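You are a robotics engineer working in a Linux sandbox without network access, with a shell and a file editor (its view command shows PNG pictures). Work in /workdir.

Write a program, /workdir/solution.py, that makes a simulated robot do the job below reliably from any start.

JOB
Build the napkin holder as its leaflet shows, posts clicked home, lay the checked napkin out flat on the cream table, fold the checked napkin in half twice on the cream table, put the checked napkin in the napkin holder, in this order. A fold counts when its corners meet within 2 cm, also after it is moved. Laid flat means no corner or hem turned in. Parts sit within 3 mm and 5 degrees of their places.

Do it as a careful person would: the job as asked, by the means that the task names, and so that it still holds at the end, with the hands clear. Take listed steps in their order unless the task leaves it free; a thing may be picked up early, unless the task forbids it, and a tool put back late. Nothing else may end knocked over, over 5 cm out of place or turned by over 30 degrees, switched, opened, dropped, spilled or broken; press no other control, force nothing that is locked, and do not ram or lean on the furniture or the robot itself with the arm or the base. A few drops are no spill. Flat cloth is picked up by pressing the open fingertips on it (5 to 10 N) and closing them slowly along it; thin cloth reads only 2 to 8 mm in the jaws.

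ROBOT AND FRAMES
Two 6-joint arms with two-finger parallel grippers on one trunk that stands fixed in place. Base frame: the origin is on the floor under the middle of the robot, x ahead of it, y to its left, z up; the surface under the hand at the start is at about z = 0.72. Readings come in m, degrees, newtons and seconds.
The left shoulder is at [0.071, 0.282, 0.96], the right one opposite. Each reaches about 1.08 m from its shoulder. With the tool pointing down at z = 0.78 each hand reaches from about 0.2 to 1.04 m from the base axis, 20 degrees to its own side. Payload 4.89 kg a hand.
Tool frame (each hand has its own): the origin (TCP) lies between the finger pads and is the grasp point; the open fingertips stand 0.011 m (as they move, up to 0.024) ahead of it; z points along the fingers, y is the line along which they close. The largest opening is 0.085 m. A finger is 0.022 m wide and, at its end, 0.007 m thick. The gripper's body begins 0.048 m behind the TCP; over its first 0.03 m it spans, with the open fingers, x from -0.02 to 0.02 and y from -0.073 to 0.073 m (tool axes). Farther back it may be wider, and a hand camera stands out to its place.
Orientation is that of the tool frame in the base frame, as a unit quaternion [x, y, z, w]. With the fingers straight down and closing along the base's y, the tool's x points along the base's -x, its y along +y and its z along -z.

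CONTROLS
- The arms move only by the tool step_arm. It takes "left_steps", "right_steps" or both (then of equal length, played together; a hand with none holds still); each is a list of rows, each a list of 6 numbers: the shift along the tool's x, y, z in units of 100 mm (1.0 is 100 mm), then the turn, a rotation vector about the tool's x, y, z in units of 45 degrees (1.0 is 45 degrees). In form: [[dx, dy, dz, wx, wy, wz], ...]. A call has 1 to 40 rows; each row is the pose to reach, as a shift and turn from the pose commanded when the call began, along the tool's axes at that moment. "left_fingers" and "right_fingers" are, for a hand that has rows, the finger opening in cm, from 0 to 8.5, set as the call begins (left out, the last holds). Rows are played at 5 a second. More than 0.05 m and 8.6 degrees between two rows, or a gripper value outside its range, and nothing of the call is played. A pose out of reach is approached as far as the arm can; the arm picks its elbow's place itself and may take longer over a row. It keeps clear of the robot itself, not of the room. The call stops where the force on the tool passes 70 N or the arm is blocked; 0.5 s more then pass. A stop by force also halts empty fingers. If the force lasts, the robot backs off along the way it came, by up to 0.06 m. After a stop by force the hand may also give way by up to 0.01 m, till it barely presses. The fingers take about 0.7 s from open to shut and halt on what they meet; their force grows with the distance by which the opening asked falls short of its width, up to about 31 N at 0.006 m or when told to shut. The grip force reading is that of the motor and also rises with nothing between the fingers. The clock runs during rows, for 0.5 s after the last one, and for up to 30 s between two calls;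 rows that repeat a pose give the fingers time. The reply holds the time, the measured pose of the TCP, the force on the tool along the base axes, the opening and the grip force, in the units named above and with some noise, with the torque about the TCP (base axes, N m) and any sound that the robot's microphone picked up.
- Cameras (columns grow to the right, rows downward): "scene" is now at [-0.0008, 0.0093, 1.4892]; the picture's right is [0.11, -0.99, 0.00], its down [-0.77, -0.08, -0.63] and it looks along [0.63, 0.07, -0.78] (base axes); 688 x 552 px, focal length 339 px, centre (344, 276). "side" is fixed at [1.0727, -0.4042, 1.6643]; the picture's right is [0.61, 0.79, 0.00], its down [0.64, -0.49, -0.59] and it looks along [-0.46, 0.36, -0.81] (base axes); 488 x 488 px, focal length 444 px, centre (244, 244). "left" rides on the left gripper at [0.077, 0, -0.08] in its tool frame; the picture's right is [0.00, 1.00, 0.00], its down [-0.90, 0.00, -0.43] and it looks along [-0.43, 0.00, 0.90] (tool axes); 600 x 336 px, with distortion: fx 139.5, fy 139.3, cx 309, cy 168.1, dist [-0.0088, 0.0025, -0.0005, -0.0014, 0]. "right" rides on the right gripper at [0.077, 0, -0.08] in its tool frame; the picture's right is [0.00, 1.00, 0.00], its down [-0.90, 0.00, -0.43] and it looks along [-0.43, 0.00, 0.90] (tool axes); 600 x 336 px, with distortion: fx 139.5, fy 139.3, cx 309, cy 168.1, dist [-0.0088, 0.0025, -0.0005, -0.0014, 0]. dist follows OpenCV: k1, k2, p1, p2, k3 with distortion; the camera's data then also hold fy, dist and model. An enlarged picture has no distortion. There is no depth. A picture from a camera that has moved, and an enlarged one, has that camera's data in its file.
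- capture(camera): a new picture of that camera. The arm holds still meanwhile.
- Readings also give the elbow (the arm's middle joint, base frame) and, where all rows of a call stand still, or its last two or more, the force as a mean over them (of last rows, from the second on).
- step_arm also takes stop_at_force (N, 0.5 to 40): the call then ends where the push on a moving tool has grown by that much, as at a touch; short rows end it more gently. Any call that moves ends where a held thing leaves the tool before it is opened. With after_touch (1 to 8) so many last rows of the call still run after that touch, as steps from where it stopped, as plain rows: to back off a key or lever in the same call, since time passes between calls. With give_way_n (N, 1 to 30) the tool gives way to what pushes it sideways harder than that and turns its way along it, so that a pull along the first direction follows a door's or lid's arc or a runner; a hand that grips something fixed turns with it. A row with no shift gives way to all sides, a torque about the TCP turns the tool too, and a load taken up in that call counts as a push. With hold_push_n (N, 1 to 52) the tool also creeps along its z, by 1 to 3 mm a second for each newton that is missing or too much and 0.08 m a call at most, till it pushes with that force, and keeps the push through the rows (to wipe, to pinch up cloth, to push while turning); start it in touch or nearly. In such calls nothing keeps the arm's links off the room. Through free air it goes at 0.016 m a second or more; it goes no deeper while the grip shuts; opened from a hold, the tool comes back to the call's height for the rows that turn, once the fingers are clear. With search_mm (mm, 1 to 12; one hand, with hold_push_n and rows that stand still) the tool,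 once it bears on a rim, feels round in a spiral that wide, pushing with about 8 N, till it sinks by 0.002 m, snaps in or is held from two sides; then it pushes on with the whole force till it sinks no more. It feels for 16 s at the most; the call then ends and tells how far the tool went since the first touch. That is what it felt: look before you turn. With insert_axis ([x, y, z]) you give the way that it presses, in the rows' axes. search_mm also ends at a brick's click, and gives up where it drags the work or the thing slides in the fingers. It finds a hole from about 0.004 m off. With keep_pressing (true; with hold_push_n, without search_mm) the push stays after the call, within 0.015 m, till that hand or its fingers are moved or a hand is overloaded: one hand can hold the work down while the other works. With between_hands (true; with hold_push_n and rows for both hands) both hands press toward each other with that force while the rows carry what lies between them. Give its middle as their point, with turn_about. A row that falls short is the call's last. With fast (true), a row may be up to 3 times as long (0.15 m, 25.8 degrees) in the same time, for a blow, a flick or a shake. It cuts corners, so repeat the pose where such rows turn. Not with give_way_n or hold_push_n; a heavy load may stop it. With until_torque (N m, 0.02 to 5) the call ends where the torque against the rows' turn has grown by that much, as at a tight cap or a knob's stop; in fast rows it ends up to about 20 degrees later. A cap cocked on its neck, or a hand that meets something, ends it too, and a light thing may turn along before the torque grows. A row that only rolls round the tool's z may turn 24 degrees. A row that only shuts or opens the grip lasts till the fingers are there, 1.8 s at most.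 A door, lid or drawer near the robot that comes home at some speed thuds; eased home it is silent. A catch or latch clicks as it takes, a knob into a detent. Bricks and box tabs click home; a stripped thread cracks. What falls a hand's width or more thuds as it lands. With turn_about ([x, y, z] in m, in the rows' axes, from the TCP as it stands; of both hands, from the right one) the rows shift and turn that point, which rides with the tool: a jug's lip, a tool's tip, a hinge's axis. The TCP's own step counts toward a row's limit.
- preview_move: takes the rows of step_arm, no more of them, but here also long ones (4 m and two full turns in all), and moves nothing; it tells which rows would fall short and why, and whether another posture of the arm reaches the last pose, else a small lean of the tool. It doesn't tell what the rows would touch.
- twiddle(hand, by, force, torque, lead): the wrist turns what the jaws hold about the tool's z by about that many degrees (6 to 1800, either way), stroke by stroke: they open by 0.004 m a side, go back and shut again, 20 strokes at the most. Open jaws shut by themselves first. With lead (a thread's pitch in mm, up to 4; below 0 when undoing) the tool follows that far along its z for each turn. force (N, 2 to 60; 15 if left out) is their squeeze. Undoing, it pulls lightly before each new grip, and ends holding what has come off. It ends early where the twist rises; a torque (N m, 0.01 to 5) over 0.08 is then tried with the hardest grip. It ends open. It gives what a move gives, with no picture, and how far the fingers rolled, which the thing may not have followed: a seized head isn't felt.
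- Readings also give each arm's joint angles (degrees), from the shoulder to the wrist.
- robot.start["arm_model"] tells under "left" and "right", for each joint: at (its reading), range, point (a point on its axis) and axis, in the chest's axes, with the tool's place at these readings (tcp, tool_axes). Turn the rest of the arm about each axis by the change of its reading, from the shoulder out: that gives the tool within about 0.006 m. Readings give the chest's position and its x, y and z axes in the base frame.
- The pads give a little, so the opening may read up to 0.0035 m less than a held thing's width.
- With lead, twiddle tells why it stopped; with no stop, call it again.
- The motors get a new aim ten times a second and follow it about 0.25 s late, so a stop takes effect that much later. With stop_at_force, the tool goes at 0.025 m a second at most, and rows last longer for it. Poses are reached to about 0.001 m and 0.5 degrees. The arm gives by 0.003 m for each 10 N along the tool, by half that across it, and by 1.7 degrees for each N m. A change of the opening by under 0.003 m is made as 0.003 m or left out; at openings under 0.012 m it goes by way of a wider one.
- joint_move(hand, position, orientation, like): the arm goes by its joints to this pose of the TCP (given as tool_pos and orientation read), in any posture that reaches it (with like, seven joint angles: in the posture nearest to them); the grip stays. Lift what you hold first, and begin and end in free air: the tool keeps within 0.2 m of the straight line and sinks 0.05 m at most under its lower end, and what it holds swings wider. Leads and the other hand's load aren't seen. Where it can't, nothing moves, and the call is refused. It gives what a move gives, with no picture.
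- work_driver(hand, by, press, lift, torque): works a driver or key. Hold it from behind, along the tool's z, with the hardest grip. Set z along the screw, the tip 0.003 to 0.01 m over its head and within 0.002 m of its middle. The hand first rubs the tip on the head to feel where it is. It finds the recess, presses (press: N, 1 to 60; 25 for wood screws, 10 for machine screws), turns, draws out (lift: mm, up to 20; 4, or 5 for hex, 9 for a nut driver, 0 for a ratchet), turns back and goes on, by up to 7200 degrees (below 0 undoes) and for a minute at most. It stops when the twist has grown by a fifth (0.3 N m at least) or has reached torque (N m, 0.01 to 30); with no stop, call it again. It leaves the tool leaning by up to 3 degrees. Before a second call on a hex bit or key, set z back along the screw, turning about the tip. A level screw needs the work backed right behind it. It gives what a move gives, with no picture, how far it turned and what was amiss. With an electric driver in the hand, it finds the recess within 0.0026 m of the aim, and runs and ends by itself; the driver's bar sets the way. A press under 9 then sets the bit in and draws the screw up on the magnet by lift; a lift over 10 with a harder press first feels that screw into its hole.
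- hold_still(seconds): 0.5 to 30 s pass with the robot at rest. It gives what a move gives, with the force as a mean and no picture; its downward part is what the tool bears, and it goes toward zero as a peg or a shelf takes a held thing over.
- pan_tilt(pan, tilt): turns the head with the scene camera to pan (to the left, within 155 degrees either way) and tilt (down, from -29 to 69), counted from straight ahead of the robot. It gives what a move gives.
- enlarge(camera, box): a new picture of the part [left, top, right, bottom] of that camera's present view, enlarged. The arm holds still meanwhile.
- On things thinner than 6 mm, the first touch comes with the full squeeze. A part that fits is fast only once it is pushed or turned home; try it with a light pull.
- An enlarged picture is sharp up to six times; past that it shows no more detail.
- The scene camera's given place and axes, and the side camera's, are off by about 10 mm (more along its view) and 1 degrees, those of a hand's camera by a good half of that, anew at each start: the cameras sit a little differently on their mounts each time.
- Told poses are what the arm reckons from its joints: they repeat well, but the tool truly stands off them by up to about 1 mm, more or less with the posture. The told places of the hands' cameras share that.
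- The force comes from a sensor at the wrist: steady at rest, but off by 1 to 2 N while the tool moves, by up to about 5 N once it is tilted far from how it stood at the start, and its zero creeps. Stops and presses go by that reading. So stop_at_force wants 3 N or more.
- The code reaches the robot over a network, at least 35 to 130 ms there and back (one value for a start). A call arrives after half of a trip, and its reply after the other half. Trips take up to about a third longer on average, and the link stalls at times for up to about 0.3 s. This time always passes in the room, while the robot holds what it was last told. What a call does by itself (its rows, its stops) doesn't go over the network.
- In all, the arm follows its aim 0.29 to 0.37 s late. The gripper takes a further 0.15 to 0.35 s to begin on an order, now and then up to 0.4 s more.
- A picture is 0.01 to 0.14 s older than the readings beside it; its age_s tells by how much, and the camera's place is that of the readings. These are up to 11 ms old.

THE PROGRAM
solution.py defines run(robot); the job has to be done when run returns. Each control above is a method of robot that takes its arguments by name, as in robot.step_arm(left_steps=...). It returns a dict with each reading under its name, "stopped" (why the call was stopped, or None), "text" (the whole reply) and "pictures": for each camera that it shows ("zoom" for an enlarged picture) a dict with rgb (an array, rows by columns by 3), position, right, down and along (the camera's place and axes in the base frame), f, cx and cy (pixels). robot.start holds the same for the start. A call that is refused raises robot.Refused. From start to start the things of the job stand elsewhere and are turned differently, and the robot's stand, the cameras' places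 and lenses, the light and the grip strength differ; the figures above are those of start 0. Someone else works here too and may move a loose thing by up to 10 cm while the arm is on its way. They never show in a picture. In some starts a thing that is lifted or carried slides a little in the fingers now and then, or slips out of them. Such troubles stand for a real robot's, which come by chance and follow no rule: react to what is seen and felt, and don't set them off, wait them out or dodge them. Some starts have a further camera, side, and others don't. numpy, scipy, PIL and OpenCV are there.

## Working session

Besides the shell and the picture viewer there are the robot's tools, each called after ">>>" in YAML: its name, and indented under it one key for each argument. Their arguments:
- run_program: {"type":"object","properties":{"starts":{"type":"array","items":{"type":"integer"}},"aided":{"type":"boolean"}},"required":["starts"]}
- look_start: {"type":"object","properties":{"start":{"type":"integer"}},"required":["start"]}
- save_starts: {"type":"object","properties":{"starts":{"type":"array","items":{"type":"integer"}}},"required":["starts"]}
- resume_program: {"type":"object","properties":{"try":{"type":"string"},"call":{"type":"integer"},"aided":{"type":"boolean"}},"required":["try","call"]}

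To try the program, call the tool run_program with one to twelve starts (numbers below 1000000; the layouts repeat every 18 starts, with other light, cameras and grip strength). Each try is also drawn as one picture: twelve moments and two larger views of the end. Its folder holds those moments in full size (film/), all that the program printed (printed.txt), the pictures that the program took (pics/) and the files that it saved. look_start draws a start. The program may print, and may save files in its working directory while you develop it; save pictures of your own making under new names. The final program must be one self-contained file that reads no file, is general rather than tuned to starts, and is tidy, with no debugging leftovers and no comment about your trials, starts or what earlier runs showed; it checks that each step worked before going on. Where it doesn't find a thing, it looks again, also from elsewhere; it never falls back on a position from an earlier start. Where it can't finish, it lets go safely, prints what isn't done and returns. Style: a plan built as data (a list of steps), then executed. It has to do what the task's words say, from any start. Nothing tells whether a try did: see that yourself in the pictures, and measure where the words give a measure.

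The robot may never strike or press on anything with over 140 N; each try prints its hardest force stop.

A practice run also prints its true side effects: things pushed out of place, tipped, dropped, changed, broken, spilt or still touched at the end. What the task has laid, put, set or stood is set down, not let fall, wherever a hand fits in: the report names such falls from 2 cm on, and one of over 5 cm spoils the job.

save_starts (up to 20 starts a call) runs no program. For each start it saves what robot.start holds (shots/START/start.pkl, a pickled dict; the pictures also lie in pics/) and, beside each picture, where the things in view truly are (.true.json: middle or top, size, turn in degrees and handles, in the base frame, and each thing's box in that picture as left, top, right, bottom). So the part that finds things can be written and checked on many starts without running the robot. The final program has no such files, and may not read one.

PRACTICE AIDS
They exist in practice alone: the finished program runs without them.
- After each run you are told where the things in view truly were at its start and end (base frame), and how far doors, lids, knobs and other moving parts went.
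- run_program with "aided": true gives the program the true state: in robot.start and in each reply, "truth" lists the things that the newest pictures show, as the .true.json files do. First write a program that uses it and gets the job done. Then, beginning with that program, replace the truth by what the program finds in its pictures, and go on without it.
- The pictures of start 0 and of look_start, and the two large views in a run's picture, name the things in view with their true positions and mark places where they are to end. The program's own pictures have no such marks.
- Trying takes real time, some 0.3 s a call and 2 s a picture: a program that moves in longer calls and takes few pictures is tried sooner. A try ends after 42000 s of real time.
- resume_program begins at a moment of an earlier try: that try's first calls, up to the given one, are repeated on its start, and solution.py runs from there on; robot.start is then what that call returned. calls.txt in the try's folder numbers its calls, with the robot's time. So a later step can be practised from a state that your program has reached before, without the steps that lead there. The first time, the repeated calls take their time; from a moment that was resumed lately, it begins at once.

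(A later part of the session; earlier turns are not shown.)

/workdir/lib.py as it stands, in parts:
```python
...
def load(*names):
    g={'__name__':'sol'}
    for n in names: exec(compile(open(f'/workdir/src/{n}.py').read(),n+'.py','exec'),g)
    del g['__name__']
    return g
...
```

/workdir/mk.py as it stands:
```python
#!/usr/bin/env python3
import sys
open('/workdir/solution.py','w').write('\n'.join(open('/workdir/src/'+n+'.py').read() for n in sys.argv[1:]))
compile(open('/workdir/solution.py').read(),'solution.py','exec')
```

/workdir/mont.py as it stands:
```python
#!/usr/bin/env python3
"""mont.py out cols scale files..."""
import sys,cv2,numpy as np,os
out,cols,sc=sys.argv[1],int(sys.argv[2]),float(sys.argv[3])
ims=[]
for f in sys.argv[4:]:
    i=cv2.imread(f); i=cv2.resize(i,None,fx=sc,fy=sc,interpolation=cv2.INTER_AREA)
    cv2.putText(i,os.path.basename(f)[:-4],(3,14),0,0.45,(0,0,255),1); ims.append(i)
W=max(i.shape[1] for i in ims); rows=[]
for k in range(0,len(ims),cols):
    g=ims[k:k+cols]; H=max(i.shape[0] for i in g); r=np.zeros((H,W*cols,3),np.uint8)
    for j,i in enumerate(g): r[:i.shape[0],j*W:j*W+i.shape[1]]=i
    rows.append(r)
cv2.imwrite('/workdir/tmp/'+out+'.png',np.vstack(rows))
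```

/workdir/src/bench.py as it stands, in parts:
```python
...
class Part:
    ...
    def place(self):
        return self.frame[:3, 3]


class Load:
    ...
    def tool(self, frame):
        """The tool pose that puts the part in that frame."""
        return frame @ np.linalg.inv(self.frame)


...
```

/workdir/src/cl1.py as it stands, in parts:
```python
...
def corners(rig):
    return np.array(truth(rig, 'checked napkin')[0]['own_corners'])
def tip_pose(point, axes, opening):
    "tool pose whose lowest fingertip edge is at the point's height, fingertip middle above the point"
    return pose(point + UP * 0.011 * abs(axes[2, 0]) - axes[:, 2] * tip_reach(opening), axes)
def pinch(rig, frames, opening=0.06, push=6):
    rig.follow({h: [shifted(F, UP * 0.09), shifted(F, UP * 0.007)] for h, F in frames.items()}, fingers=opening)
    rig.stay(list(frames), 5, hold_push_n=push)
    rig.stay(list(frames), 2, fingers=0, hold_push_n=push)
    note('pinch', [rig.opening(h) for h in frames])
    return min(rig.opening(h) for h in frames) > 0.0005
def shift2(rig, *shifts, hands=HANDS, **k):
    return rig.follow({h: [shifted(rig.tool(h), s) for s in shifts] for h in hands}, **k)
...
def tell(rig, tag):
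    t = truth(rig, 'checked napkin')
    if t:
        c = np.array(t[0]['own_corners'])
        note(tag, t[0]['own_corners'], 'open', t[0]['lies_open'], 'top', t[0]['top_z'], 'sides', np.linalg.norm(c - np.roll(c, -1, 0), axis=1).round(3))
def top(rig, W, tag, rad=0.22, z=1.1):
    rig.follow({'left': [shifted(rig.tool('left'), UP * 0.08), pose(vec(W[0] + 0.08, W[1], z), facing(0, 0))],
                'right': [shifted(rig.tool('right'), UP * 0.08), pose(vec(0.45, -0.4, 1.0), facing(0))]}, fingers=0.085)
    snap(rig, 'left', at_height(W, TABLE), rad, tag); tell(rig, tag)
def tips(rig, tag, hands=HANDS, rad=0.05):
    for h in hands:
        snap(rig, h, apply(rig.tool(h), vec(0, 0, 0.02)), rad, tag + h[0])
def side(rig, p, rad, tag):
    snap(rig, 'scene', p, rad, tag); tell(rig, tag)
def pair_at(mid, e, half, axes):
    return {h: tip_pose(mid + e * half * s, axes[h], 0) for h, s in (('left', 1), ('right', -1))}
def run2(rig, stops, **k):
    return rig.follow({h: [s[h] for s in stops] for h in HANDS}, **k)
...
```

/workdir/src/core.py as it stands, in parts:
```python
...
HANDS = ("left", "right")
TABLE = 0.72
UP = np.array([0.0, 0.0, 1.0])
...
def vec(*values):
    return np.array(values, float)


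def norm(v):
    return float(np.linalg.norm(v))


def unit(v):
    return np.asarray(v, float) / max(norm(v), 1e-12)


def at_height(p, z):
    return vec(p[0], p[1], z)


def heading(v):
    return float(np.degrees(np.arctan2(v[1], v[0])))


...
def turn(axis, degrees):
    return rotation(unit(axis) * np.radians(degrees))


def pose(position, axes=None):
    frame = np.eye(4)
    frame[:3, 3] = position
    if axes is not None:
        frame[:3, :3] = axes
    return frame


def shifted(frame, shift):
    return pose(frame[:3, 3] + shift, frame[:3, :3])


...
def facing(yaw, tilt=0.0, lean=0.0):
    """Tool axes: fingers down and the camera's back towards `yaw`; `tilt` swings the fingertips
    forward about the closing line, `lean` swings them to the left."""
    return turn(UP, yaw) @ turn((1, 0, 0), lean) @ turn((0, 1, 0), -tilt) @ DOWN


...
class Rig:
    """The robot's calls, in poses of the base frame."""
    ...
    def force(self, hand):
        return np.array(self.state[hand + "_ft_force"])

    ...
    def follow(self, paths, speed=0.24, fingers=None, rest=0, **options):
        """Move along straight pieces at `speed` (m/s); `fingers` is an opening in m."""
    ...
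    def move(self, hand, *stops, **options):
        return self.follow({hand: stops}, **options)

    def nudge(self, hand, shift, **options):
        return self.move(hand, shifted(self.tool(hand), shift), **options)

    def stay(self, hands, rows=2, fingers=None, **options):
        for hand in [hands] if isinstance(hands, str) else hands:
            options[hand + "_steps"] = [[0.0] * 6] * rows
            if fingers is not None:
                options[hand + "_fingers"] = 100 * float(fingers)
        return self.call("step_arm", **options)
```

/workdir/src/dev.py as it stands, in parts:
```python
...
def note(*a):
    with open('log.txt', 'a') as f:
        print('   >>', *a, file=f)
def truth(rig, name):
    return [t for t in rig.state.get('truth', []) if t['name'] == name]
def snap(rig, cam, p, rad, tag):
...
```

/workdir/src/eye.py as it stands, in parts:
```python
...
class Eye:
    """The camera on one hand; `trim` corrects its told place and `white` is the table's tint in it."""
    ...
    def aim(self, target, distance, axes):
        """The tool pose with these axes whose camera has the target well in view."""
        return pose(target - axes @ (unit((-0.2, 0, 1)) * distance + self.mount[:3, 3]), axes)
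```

View /workdir/tmp/out.png

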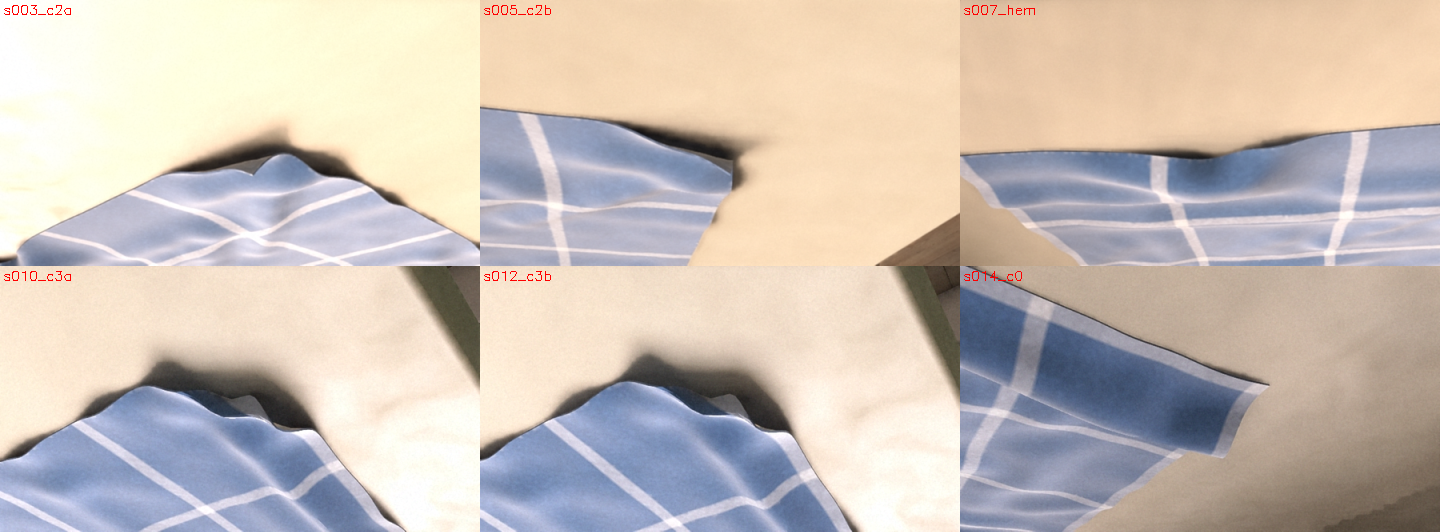

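```bash
cd /workdir && cat > src/e10.py <<'E'
def run(robot):
    rig = Rig(robot)
    X, Y = vec(1, 0, 0), vec(0, 1, 0)
    a, b = vec(0.631, 0.243, TABLE), vec(0.626, -0.078, TABLE)
    e = unit(a - b); n = np.cross(e, UP)
    yaw = {'left': heading(e) - 180, 'right': heading(e)}
    sgn = {'left': 1, 'right': -1}
    o = 0.06
    F = {'left': tip_pose(a - e * 0.03, facing(yaw['left']), o), 'right': tip_pose(b + e * 0.03, facing(yaw['right']), o)}
    rig.move('left', pose(vec(0.63, 0.25, 0.95), facing(-90)))
    pinch(rig, F, o)
    tips(rig, 'pin')
    half = norm(rig.place('left') - rig.place('right')) / 2
    mid = at_height((a + b) / 2, TABLE)
    def ax(t): return {h: turn(e, t) @ facing(yaw[h]) for h in HANDS}
    run2(rig, [pair_at(mid + UP * 0.2, e, half, ax(0))], speed=0.15)
    side(rig, mid + UP * 0.1, 0.2, 'hang')
    run2(rig, [pair_at(mid + n * x + UP * z, e, half, ax(t)) for x, z, t in ((-0.06, 0.16, 0), (-0.04, 0.125, 0), (0.06, 0.03, 20), (0.09, 0.012, 35))], speed=0.1)
    side(rig, mid, 0.2, 'low')
    tips(rig, 'low')
    rig.stay(HANDS, 4, fingers=0.02)
    shift2(rig, n * 0.035 + UP * 0.02, n * 0.05 + UP * 0.06, speed=0.1)
    side(rig, mid, 0.2, 'off')
    top(rig, mid, 'top')
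E
./mk.py core eye fit dev cl1 e10
```

```text
(no output)
```

>>> resume_program:
  try: "024_start4"
  call: 107
  aided: true

```text
start 4: the program ran to its end; ended at 183 s after 18 calls; force stops 0; side effects: none; picture: runs/026_start4/film.png
truly, at the start (base frame, m): oak slat middle [0.427, -0.317, 0.736], turned -87.0 degrees; oak slat middle [0.388, -0.315, 0.736], turned -93.0 degrees; oak slat middle [0.605, -0.526, 0.736], turned 5.0 degrees; oak slat middle [0.613, -0.565, 0.736], turned 0.0 degrees; grooved post middle [0.5, -0.647, 0.735], turned 38.0 degrees; grooved post middle [0.418, -0.613, 0.735], turned -121.0 degrees; grooved post middle [0.614, -0.704, 0.735], turned 95.0 degrees; grooved post middle [0.608, -0.634, 0.735], turned 73.0 degrees; checked napkin middle [0.578, 0.047, 0.739], its own corners [[0.524, 0.048, 0.728], [0.571, -0.053, 0.723], [0.582, 0.127, 0.744], [0.543, 0.164, 0.721]], 19% lying open; cream table top [0.685, -0.67, 0.72], turned -90.0 degrees; napkin holder top [0.59, -0.355, 0.732], turned -90.0 degrees; napkin holder middle [0.59, -0.355, 0.73], turned -90.0 degrees
truly, at the end (base frame, m): oak slat middle [0.427, -0.317, 0.736], turned -87.0 degrees; oak slat middle [0.388, -0.315, 0.736], turned -93.0 degrees; oak slat middle [0.605, -0.526, 0.736], turned 5.0 degrees; oak slat middle [0.613, -0.565, 0.736], turned 0.0 degrees; grooved post middle [0.5, -0.647, 0.735], turned 38.0 degrees; grooved post middle [0.418, -0.613, 0.735], turned -121.0 degrees; grooved post middle [0.614, -0.704, 0.735], turned 95.0 degrees; grooved post middle [0.608, -0.634, 0.735], turned 73.0 degrees; checked napkin middle [0.659, 0.087, 0.722], its own corners [[0.587, 0.252, 0.721],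 [0.578, -0.077, 0.721], [0.587, -0.071, 0.74], [0.604, 0.234, 0.722]], 48% lying open; cream table top [0.685, -0.67, 0.72], turned -90.0 degrees; napkin holder top [0.59, -0.355, 0.732], turned -90.0 degrees; shutter rail middle [0.625, 0.46, 0.816], turned -90.0 degrees; rail block middle [0.625, 0.5, 0.733], turned -90.0 degrees; napkin holder middle [0.59, -0.355, 0.73], turned -90.0 degrees; locking peg middle [0.528, 0.46, 0.751], turned -90.0 degrees; shutter rail middle [0.625, 0.54, 0.816], turned -90.0 degrees
```

```bash
cd /workdir && tail -1 runs/026_start4/calls.txt; grep -E ">>|stopped|short" runs/026_start4/log.txt | cut -c1-260; ./mont.py out 4 0.7 runs/026_start4/s0*.png
```

```text
125 182.5 s enlarge
   >> pinch [0.0022, 0.0022]
   >> hang [[0.633, 0.244, 0.779], [0.645, -0.072, 0.777], [0.616, -0.066, 0.782], [0.63, 0.23, 0.801]] open 0.1 top 0.944 sides [0.316 0.03  0.297 0.026]
   >> low [[0.587, 0.252, 0.721], [0.578, -0.077, 0.721], [0.587, -0.072, 0.739], [0.604, 0.234, 0.722]] open 0.47 top 0.754 sides [0.329 0.021 0.307 0.025]
#15 t=180.6 real=125 step_arm {'left_steps': 5, 'right_steps': 5} | l [0.7701, 0.2111, 0.7715] F[0.3, 1.3, -0.8] o=0.0202 g=0.0 | r [0.7528, -0.0508, 0.7644] F[-0.8, -0.6, 0.5] o=0.0202 g=0.1 right hand out of reach, approached as far as the arm can: row 2 (ro
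   >> off [[0.587, 0.252, 0.721], [0.578, -0.077, 0.721], [0.587, -0.071, 0.74], [0.604, 0.234, 0.722]] open 0.48 top 0.74 sides [0.329 0.022 0.306 0.025]
#17 t=182.5 real=127 step_arm {'left_steps': 14, 'left_fingers': 8.5, 'right_steps': 14, 'right_fingers': 8.5} | l [0.7702, 0.2111, 0.8514] F[0.6, 0.8, -0.4] o=0.0853 g=0.1 | r [0.7503, -0.0517, 0.8046] F[-0.4, -0.7, -0.1] o=0.0853 g=0.2 right hand out of reac
   >> top [[0.587, 0.252, 0.721], [0.578, -0.077, 0.721], [0.587, -0.071, 0.74], [0.604, 0.234, 0.722]] open 0.48 top 0.74 sides [0.329 0.022 0.306 0.025]
```

View /workdir/tmp/out.png

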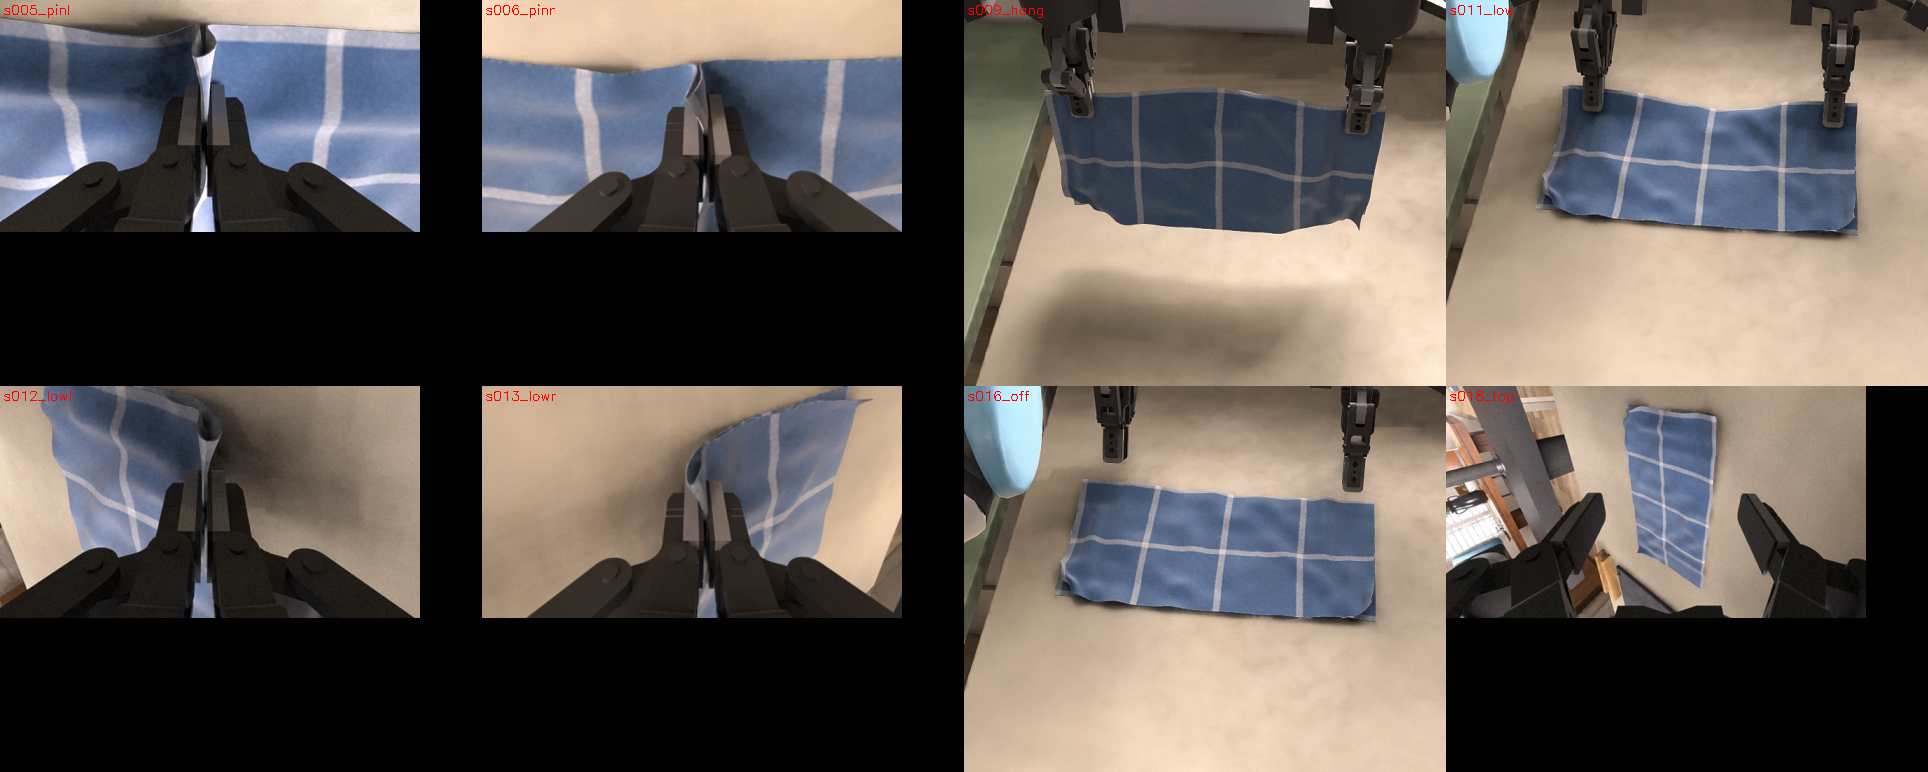

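```bash
cd /workdir
cat > src/e11.py <<'E'
def run(robot):
    rig = Rig(robot)
    X, Y = vec(1, 0, 0), vec(0, 1, 0)
    rig.follow({'left': [shifted(rig.tool('left'), UP * 0.05), pose(vec(0.66, 0.15, 0.95), facing(0))], 'right': [shifted(rig.tool('right'), vec(-0.08, 0, 0.05)), pose(vec(0.55, -0.25, 0.95), facing(0))]})
    rig.move('right', Eye(rig, 'right').aim(vec(0.66, 0.085, 0.78), 0.33, facing(45, 50)) if 0 else pose(vec(0.5, -0.16, 0.87), facing(55, 55)))
    mid = vec(0.662, 0.087, TABLE)
    o = 0.06
    pinch(rig, {'left': tip_pose(mid, facing(0), o)}, o)
    tips(rig, 'pin', ['left'], 0.09)
    snap(rig, 'right', mid, 0.1, 'pinR')
    rig.move('left', tip_pose(mid + UP * 0.2, facing(0), 0), speed=0.15)
    snap(rig, 'right', mid + UP * 0.12, 0.13, 'hangR'); tell(rig, 'hang')
    rig.move('left', *[tip_pose(mid + Y * x + UP * z, facing(0, 0, -t), 0) for x, z, t in ((-0.06, 0.16, 0), (-0.04, 0.125, 0), (0.06, 0.03, 20), (0.09, 0.012, 35))], speed=0.1)
    snap(rig, 'right', mid, 0.1, 'lowR'); tell(rig, 'low')
    rig.stay('left', 4, fingers=0.025)
    shift2(rig, Y * 0.035 + UP * 0.02, Y * 0.05 + UP * 0.06, speed=0.1, hands=['left'])
    snap(rig, 'right', mid, 0.1, 'offR')
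    top(rig, mid, 'top', rad=0.14, z=1.0)
E
./mk.py core eye fit dev cl1 e11
```

```text
(no output)
```

>>> resume_program:
  try: "026_start4"
  call: 125
  aided: true

```text
start 4: the program ran to its end; ended at 212 s after 16 calls; force stops 0; side effects: none; picture: runs/027_start4/film.png
truly, at the start (base frame, m): oak slat middle [0.427, -0.317, 0.736], turned -87.0 degrees; oak slat middle [0.388, -0.315, 0.736], turned -93.0 degrees; oak slat middle [0.605, -0.526, 0.736], turned 5.0 degrees; oak slat middle [0.613, -0.565, 0.736], turned 0.0 degrees; grooved post middle [0.5, -0.647, 0.735], turned 38.0 degrees; grooved post middle [0.418, -0.613, 0.735], turned -121.0 degrees; grooved post middle [0.614, -0.704, 0.735], turned 95.0 degrees; grooved post middle [0.608, -0.634, 0.735], turned 73.0 degrees; checked napkin middle [0.578, 0.047, 0.739], its own corners [[0.524, 0.048, 0.728], [0.571, -0.053, 0.723], [0.582, 0.127, 0.744], [0.543, 0.164, 0.721]], 19% lying open; cream table top [0.685, -0.67, 0.72], turned -90.0 degrees; napkin holder top [0.59, -0.355, 0.732], turned -90.0 degrees; napkin holder middle [0.59, -0.355, 0.73], turned -90.0 degrees
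truly, at the end (base frame, m): oak slat middle [0.427, -0.317, 0.736], turned -87.0 degrees; oak slat middle [0.388, -0.315, 0.736], turned -93.0 degrees; oak slat middle [0.605, -0.526, 0.736], turned 5.0 degrees; oak slat middle [0.613, -0.565, 0.736], turned 0.0 degrees; grooved post middle [0.5, -0.647, 0.735], turned 38.0 degrees; grooved post middle [0.418, -0.613, 0.735], turned -121.0 degrees; grooved post middle [0.614, -0.704, 0.735], turned 95.0 degrees; grooved post middle [0.608, -0.634, 0.735], turned 73.0 degrees; checked napkin middle [0.662, 0.119, 0.727], its own corners [[0.605, 0.046, 0.721], [0.589, 0.035, 0.721], [0.586, 0.043, 0.75], [0.62, 0.065, 0.731]], 25% lying open; cream table top [0.685, -0.67, 0.72], turned -90.0 degrees; napkin holder top [0.59, -0.355, 0.732], turned -90.0 degrees; napkin holder middle [0.59, -0.355, 0.73], turned -90.0 degrees; shutter rail middle [0.625, 0.46, 0.816], turned -90.0 degrees
```

```bash
cd /workdir && cat > last.sh <<'E'
#!/bin/bash
# last.sh cols scale : show notes + montage of the newest run
d=$(ls -d runs/* | tail -1); echo $d; tail -1 $d/calls.txt; grep -E ">>|stopped|short" $d/log.txt | cut -c1-${3:-240}; ./mont.py out ${1:-4} ${2:-0.7} $d/s0*.png
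E
chmod +x last.sh; ./last.sh 3 0.8
```

```text
runs/027_start4
141 212.0 s enlarge
   >> pinch [0.0032]
   >> hang [[0.606, 0.089, 0.765], [0.596, 0.06, 0.771], [0.607, 0.038, 0.783], [0.613, 0.107, 0.794]] open 0.08 top 0.945 sides [0.031 0.027 0.07  0.035]
   >> low [[0.605, 0.046, 0.721], [0.589, 0.036, 0.721], [0.586, 0.045, 0.75], [0.62, 0.065, 0.731]] open 0.24 top 0.762 sides [0.019 0.031 0.044 0.026]
   >> top [[0.605, 0.046, 0.721], [0.589, 0.035, 0.721], [0.586, 0.043, 0.75], [0.62, 0.065, 0.731]] open 0.25 top 0.75 sides [0.019 0.03  0.045 0.026]
```

View /workdir/tmp/out.png

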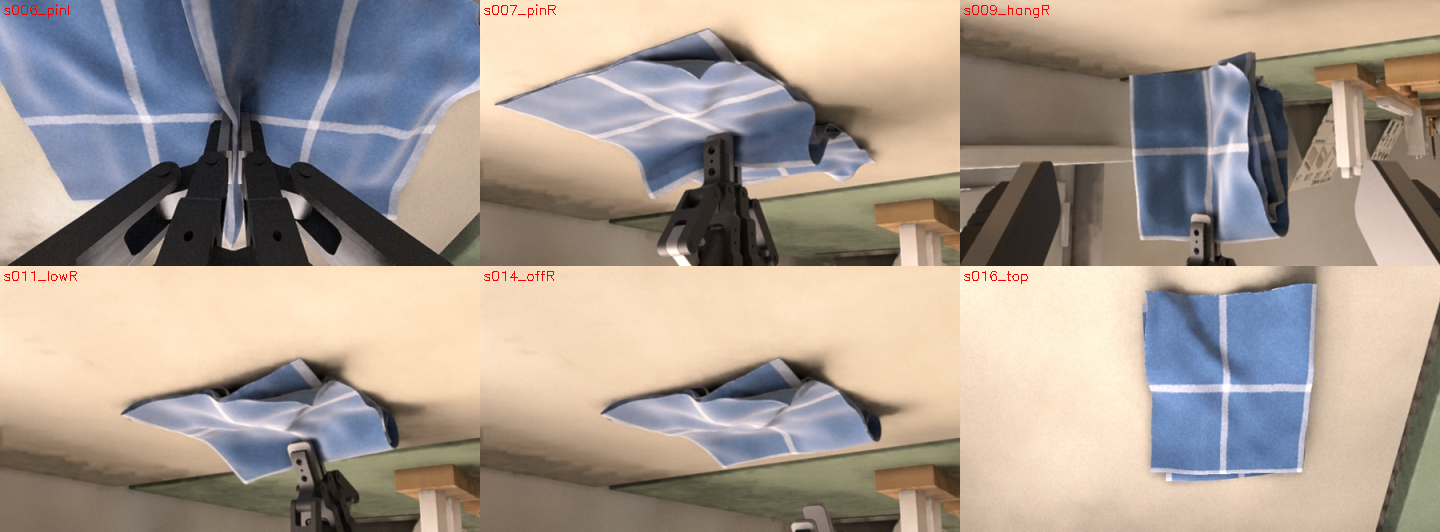

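```bash
cd /workdir
cat > src/e12.py <<'E'
def run(robot):
    rig = Rig(robot)
    X, Y = vec(1, 0, 0), vec(0, 1, 0)
    rig.move('right', pose(vec(0.55, -0.25, 0.95), facing(0)), pose(vec(0.5, -0.16, 0.87), facing(55, 55)))
    mid = vec(0.664, 0.168, TABLE + 0.012)
    o = 0.06
    ax = facing(-90)
    pinch(rig, {'left': tip_pose(mid, ax, o)}, o)
    tips(rig, 'pin', ['left'], 0.09)
    snap(rig, 'right', mid - Y * 0.05, 0.08, 'pinR'); tell(rig, 'pin')
    rig.move('left', tip_pose(mid + UP * 0.17, ax, 0), speed=0.15)
    snap(rig, 'right', mid + UP * 0.12 - Y * 0.04, 0.12, 'hangR'); tell(rig, 'hang')
    rig.move('left', *[tip_pose(mid + Y * x + UP * z, ax, 0) for x, z in ((-0.05, 0.1), (-0.01, 0.03), (0, 0))], speed=0.1)
    rig.stay('left', 5, hold_push_n=6)
    snap(rig, 'right', mid - Y * 0.05, 0.08, 'lowR'); tell(rig, 'low')
    rig.stay('left', 10, fingers=0.07, hold_push_n=6)
    shift2(rig, UP * 0.06, speed=0.1, hands=['left'])
    snap(rig, 'right', mid - Y * 0.05, 0.08, 'offR')
    top(rig, mid - Y * 0.05, 'top', rad=0.14, z=1.0)
E
./mk.py core eye fit dev cl1 e12
```

```text
(no output)
```

>>> resume_program:
  try: "027_start4"
  call: 141
  aided: true

```text
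start 4: the program ran to its end; ended at 242 s after 16 calls; force stops 0; side effects: none; picture: runs/028_start4/film.png
truly, at the start (base frame, m): oak slat middle [0.427, -0.317, 0.736], turned -87.0 degrees; oak slat middle [0.388, -0.315, 0.736], turned -93.0 degrees; oak slat middle [0.605, -0.526, 0.736], turned 5.0 degrees; oak slat middle [0.613, -0.565, 0.736], turned 0.0 degrees; grooved post middle [0.5, -0.647, 0.735], turned 38.0 degrees; grooved post middle [0.418, -0.613, 0.735], turned -121.0 degrees; grooved post middle [0.614, -0.704, 0.735], turned 95.0 degrees; grooved post middle [0.608, -0.634, 0.735], turned 73.0 degrees; checked napkin middle [0.578, 0.047, 0.739], its own corners [[0.524, 0.048, 0.728], [0.571, -0.053, 0.723], [0.582, 0.127, 0.744], [0.543, 0.164, 0.721]], 19% lying open; cream table top [0.685, -0.67, 0.72], turned -90.0 degrees; napkin holder top [0.59, -0.355, 0.732], turned -90.0 degrees; napkin holder middle [0.59, -0.355, 0.73], turned -90.0 degrees
truly, at the end (base frame, m): oak slat middle [0.427, -0.317, 0.736], turned -87.0 degrees; oak slat middle [0.388, -0.315, 0.736], turned -93.0 degrees; oak slat middle [0.605, -0.526, 0.736], turned 5.0 degrees; oak slat middle [0.613, -0.565, 0.736], turned 0.0 degrees; grooved post middle [0.5, -0.647, 0.735], turned 38.0 degrees; grooved post middle [0.418, -0.613, 0.735], turned -121.0 degrees; grooved post middle [0.614, -0.704, 0.735], turned 95.0 degrees; grooved post middle [0.608, -0.634, 0.735], turned 73.0 degrees; checked napkin middle [0.666, 0.172, 0.735], its own corners [[0.625, 0.096, 0.721], [0.593, 0.099, 0.721], [0.636, 0.055, 0.723], [0.62, 0.245, 0.733]], 24% lying open; cream table top [0.685, -0.67, 0.72], turned -90.0 degrees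; napkin holder top [0.59, -0.355, 0.732], turned -90.0 degrees; napkin holder middle [0.59, -0.355, 0.73], turned -90.0 degrees; shutter rail middle [0.625, 0.46, 0.816], turned -90.0 degrees
```

```bash
cd /workdir && ./last.sh 3 0.8
```

```text
runs/028_start4
157 241.9 s enlarge
   >> pinch [0.0025]
   >> pin [[0.604, 0.045, 0.721], [0.585, 0.04, 0.721], [0.58, 0.078, 0.758], [0.619, 0.066, 0.731]] open 0.22 top 0.759 sides [0.02  0.053 0.049 0.028]
   >> hang [[0.622, 0.095, 0.721], [0.589, 0.101, 0.721], [0.64, 0.136, 0.793], [0.617, 0.209, 0.743]] open 0.16 top 0.915 sides [0.034 0.095 0.091 0.116]
   >> low [[0.624, 0.096, 0.721], [0.591, 0.101, 0.721], [0.624, 0.077, 0.726], [0.623, 0.233, 0.732]] open 0.22 top 0.764 sides [0.033 0.041 0.156 0.137]
   >> top [[0.625, 0.096, 0.721], [0.593, 0.099, 0.721], [0.636, 0.055, 0.723], [0.62, 0.245, 0.733]] open 0.24 top 0.782 sides [0.032 0.062 0.191 0.15 ]
```

View /workdir/tmp/out.png

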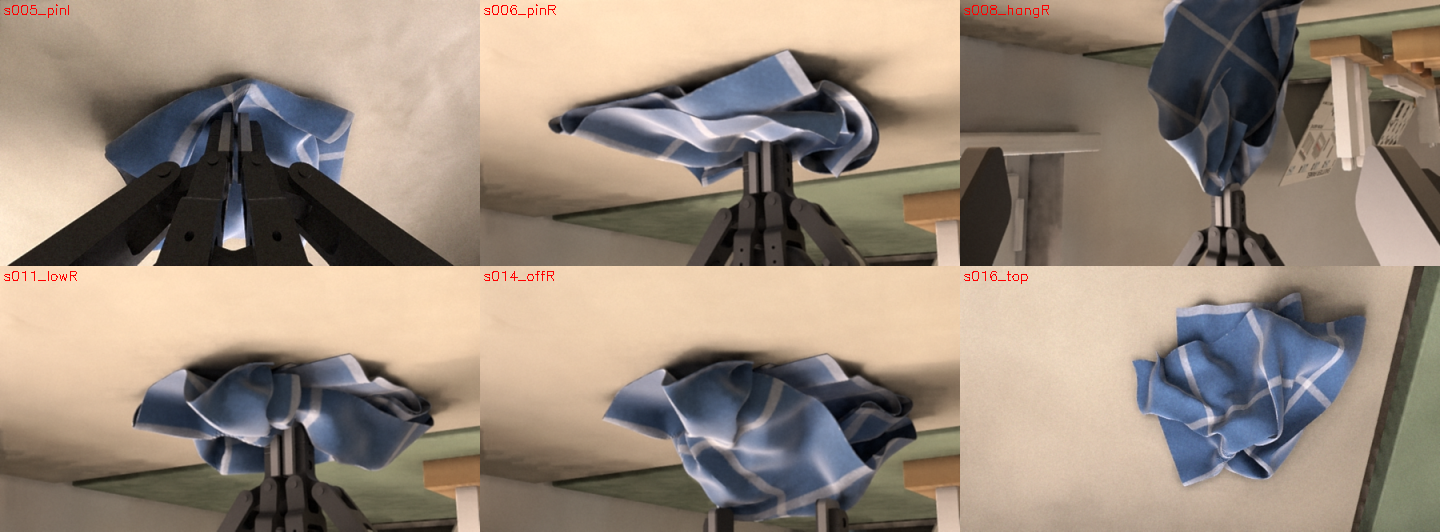

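```bash
cd /workdir
cat > src/e13.py <<'E'
def press_at(rig, hand, F, opening, push=6, come=None):
    come = vec(0, 0, 0) if come is None else come
    rig.move(hand, shifted(F, UP * 0.06 + come), shifted(F, UP * 0.025 + come), fingers=opening)
    rig.move(hand, shifted(F, UP * 0.003), speed=0.05)
    rig.stay(hand, 5, hold_push_n=push)
def close_up(rig, hand, p, tag):
    rig.nudge(hand, UP * 0.1, fingers=0.085)
    snap(rig, hand, at_height(p, TABLE), 0.06, tag); tell(rig, tag)
def run(robot):
    rig = Rig(robot)
    rig.move('left', pose(vec(0.55, 0.3, 0.95), facing(0)))
    c2, c3, c0 = vec(0.465, -0.073, TABLE), vec(0.49, 0.237, TABLE), vec(0.793, 0.235, TABLE)
    # c2: press on the tip, pull outward
    out = unit((-1, -1, 0)); o = 0.05
    F = tip_pose(c2 - out * (0.018 + o / 2), facing(-45), o)
    rig.move('right', shifted(F, UP * 0.1)); snap(rig, 'right', c2, 0.06, 'c2pre')
    press_at(rig, 'right', F, o)
    snap(rig, 'right', c2, 0.06, 'c2on')
    rig.move('right', shifted(rig.tool('right'), out * 0.015), speed=0.015 / 2, fingers=0.08, hold_push_n=6)
    close_up(rig, 'right', c2, 'c2post')
    rig.move('right', pose(vec(0.45, -0.3, 1.0), facing(0)))
    # c3: press on the crest and drag inward
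    out = unit((-1, 1, 0)); o = 0.03
    F = tip_pose(c3 - out * (0.012 + o / 2), facing(45), o)
    rig.move('left', shifted(F, UP * 0.1)); snap(rig, 'left', c3, 0.06, 'c3pre')
    press_at(rig, 'left', shifted(F, -out * 0.012), o, come=out * 0.02)
    snap(rig, 'left', c3, 0.06, 'c3on')
    rig.move('left', shifted(rig.tool('left'), -out * 0.025), speed=0.025 / 2, hold_push_n=6)
    note('drag', rig.force('left'))
    close_up(rig, 'left', c3 - out * 0.02, 'c3post')
    # c0: ridge, pull
    out = vec(0, 1, 0); o = 0.05
    c0 = corners(rig)[0] if truth(rig, 'checked napkin') else c0
    F = tip_pose(at_height(c0, TABLE) - out * (0.008 + o / 2) - vec(0.012, 0, 0), facing(0), o)
    rig.move('left', shifted(F, UP * 0.1)); snap(rig, 'left', c0, 0.06, 'c0pre')
    press_at(rig, 'left', F, o)
    snap(rig, 'left', c0, 0.06, 'c0on')
    rig.move('left', shifted(rig.tool('left'), out * 0.015), speed=0.015 / 2, fingers=0.08, hold_push_n=6)
    close_up(rig, 'left', c0, 'c0post')
    top(rig, vec(0.6, 0.07, TABLE), 'top', z=1.15)
E
./mk.py core eye fit dev cl1 e13
```

```text
(no output)
```

>>> resume_program:
  try: "024_start4"
  call: 107
  aided: true

```text
start 4: the program ran to its end; ended at 198 s after 31 calls; force stops 0; side effects: none; picture: runs/029_start4/film.png
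truly, at the start (base frame, m): oak slat middle [0.427, -0.317, 0.736], turned -87.0 degrees; oak slat middle [0.388, -0.315, 0.736], turned -93.0 degrees; oak slat middle [0.605, -0.526, 0.736], turned 5.0 degrees; oak slat middle [0.613, -0.565, 0.736], turned 0.0 degrees; grooved post middle [0.5, -0.647, 0.735], turned 38.0 degrees; grooved post middle [0.418, -0.613, 0.735], turned -121.0 degrees; grooved post middle [0.614, -0.704, 0.735], turned 95.0 degrees; grooved post middle [0.608, -0.634, 0.735], turned 73.0 degrees; checked napkin middle [0.578, 0.047, 0.739], its own corners [[0.524, 0.048, 0.728], [0.571, -0.053, 0.723], [0.582, 0.127, 0.744], [0.543, 0.164, 0.721]], 19% lying open; cream table top [0.685, -0.67, 0.72], turned -90.0 degrees; napkin holder top [0.59, -0.355, 0.732], turned -90.0 degrees; napkin holder middle [0.59, -0.355, 0.73], turned -90.0 degrees
truly, at the end (base frame, m): oak slat middle [0.427, -0.317, 0.736], turned -87.0 degrees; oak slat middle [0.388, -0.315, 0.736], turned -93.0 degrees; oak slat middle [0.605, -0.526, 0.736], turned 5.0 degrees; oak slat middle [0.613, -0.565, 0.736], turned 0.0 degrees; grooved post middle [0.5, -0.647, 0.735], turned 38.0 degrees; grooved post middle [0.418, -0.613, 0.735], turned -121.0 degrees; grooved post middle [0.614, -0.704, 0.735], turned 95.0 degrees; grooved post middle [0.608, -0.634, 0.735], turned 73.0 degrees; checked napkin middle [0.63, 0.085, 0.722], its own corners [[0.793, 0.243, 0.721], [0.789, -0.083, 0.721], [0.462, -0.075, 0.726], [0.503, 0.228, 0.721]], 93% lying open; cream table top [0.685, -0.67, 0.72], turned -90.0 degrees; napkin holder top [0.59, -0.355, 0.732], turned -90.0 degrees; napkin holder middle [0.59, -0.355, 0.73], turned -90.0 degrees
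```

```bash
cd /workdir && ./last.sh 3 0.7 200
```

```text
runs/029_start4
138 197.6 s enlarge
   >> c2post [[0.794, 0.235, 0.721], [0.789, -0.083, 0.721], [0.462, -0.076, 0.726], [0.493, 0.235, 0.721]] open 0.93 top 0.735 sides [0.318 0.327 0.313 0.301]
   >> drag [-1.1  1.3  5.6]
   >> c3post [[0.794, 0.235, 0.721], [0.789, -0.083, 0.721], [0.462, -0.075, 0.726], [0.503, 0.228, 0.721]] open 0.92 top 0.735 sides [0.318 0.327 0.306 0.291]
   >> c0post [[0.793, 0.243, 0.721], [0.789, -0.083, 0.721], [0.462, -0.075, 0.726], [0.503, 0.228, 0.721]] open 0.93 top 0.735 sides [0.326 0.327 0.306 0.29 ]
   >> top [[0.793, 0.243, 0.721], [0.789, -0.083, 0.721], [0.462, -0.075, 0.726], [0.503, 0.228, 0.721]] open 0.93 top 0.735 sides [0.326 0.327 0.306 0.29 ]
```

View /workdir/tmp/out.png

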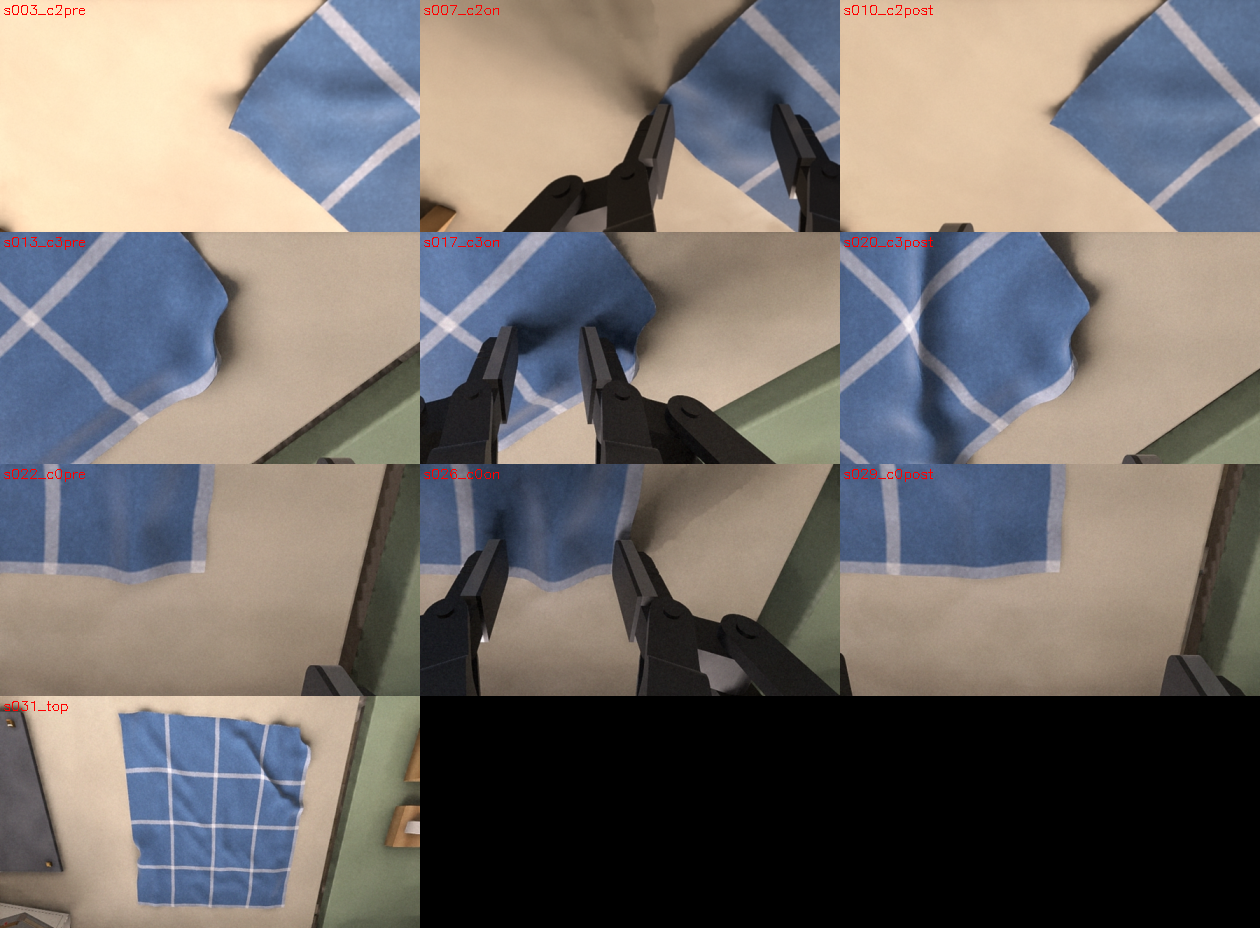

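```bash
cd /workdir
cat lib.py | head -40; python3 - <<'E'
import json,glob
for s in range(18):
    th={}
    for f in glob.glob(f'/workdir/shots/{s}/pics/*.true.json'):
        d=json.load(open(f))
        for t in (d if isinstance(d,list) else d.get('things',d)):
            th.setdefault(t['name'],t)
    if s==0: print(list(th))
    h=th.get('napkin holder',{}); n=th.get('checked napkin',{})
    print(s, h.get('top',h.get('middle')), h.get('turn',h.get('turned')), 'nap', n.get('middle'), n.get('lies_open'), n.get('top_z'))
E
```

```text
"""dev: load src modules into one namespace"""
import pickle,glob,sys,time
def load(*names):
    g={'__name__':'sol'}
    for n in names: exec(compile(open(f'/workdir/src/{n}.py').read(),n+'.py','exec'),g)
    del g['__name__']
    return g
def sheet(ims,cols,out,sc=1.0,labels=None):
    import cv2,numpy as np
    L=[]
    for k,i in enumerate(ims):
        i=np.nan_to_num(np.asarray(i)).clip(0,255).astype(np.uint8)
        if i.ndim==2: i=np.dstack([i]*3)
        i=cv2.resize(np.ascontiguousarray(i[:,:,::-1]),None,fx=sc,fy=sc,interpolation=cv2.INTER_AREA)
        if labels: cv2.putText(i,str(labels[k]),(3,12),0,0.42,(0,0,255),1)
        L.append(i)
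    W=max(i.shape[1] for i in L); rows=[]
    for k in range(0,len(L),cols):
        g=L[k:k+cols]; H=max(i.shape[0] for i in g); r=np.zeros((H,W*cols,3),np.uint8)
        for j,i in enumerate(g): r[:i.shape[0],j*W:j*W+i.shape[1]]=i
        rows.append(r)
    cv2.imwrite('/workdir/tmp/'+out+'.png',np.vstack(rows))
def survey():
    return {int(f.split('start')[1].split('/')[0]):pickle.load(open(f,'rb')) for f in sorted(glob.glob('/workdir/runs/016_*/data.pkl'))}
def reload_view(g,f):
    "dbg pickle -> View, things"
    v,things=pickle.load(open(f,'rb')); T=v['told']
    w=g['View'](dict(rgb=v['rgb'],position=T[:3,3],right=T[:3,0],down=T[:3,1],along=T[:3,2],f=v['f'],cx=v['centre'][0]+.5,cy=v['centre'][1]+.5),white=v['white'])
    w.frame=v['frame']; w.fingers=[(g['Shape'](b),F) for b,F in v['fingers']]
    kinds={len(g[k].boxes):g[k] for k in('POST','SLAT','PLATE')}
    return w,[(kinds.get(len(b)) or g['Shape'](b),F) for b,F in things]
['oak slat', 'grooved post', 'checked napkin', 'cream table', 'napkin holder']
0 [0.671, 0.046, 0.732] None nap None 0.24 0.787
1 [0.79, 0.045, 0.732] None nap None 0.23 0.794
2 [0.84, 0.045, 0.732] None nap None 0.22 0.779
3 [0.69, 0.045, 0.732] None nap None 0.21 0.797
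4 [0.59, -0.355, 0.732] None nap None 0.19 0.78
5 [0.74, -0.005, 0.732] None nap None 0.19 0.78
6 [0.64, -0.105, 0.732] None nap None 0.23 0.783
7 [0.44, -0.105, 0.732] None nap None 0.21 0.79
8 [0.69, -0.055, 0.732] None nap None 0.21 0.791
9 [0.49, 0.145, 0.732] None nap None 0.17 0.78
10 [0.84, -0.305, 0.732] None nap None 0.16 0.776
11 [0.84, -0.205, 0.732] None nap None 0.25 0.8
12 [0.79, 0.045, 0.732] None nap None 0.25 0.786
13 [0.89, 0.045, 0.732] None nap None 0.17 0.788
14 [0.59, -0.455, 0.732] None nap None 0.24 0.798
15 [0.84, -0.055, 0.732] None nap None 0.25 0.794
16 [0.54, -0.005, 0.732] None nap None 0.2 0.784
17 [0.74, -0.005, 0.732] None nap None 0.17 0.787
```

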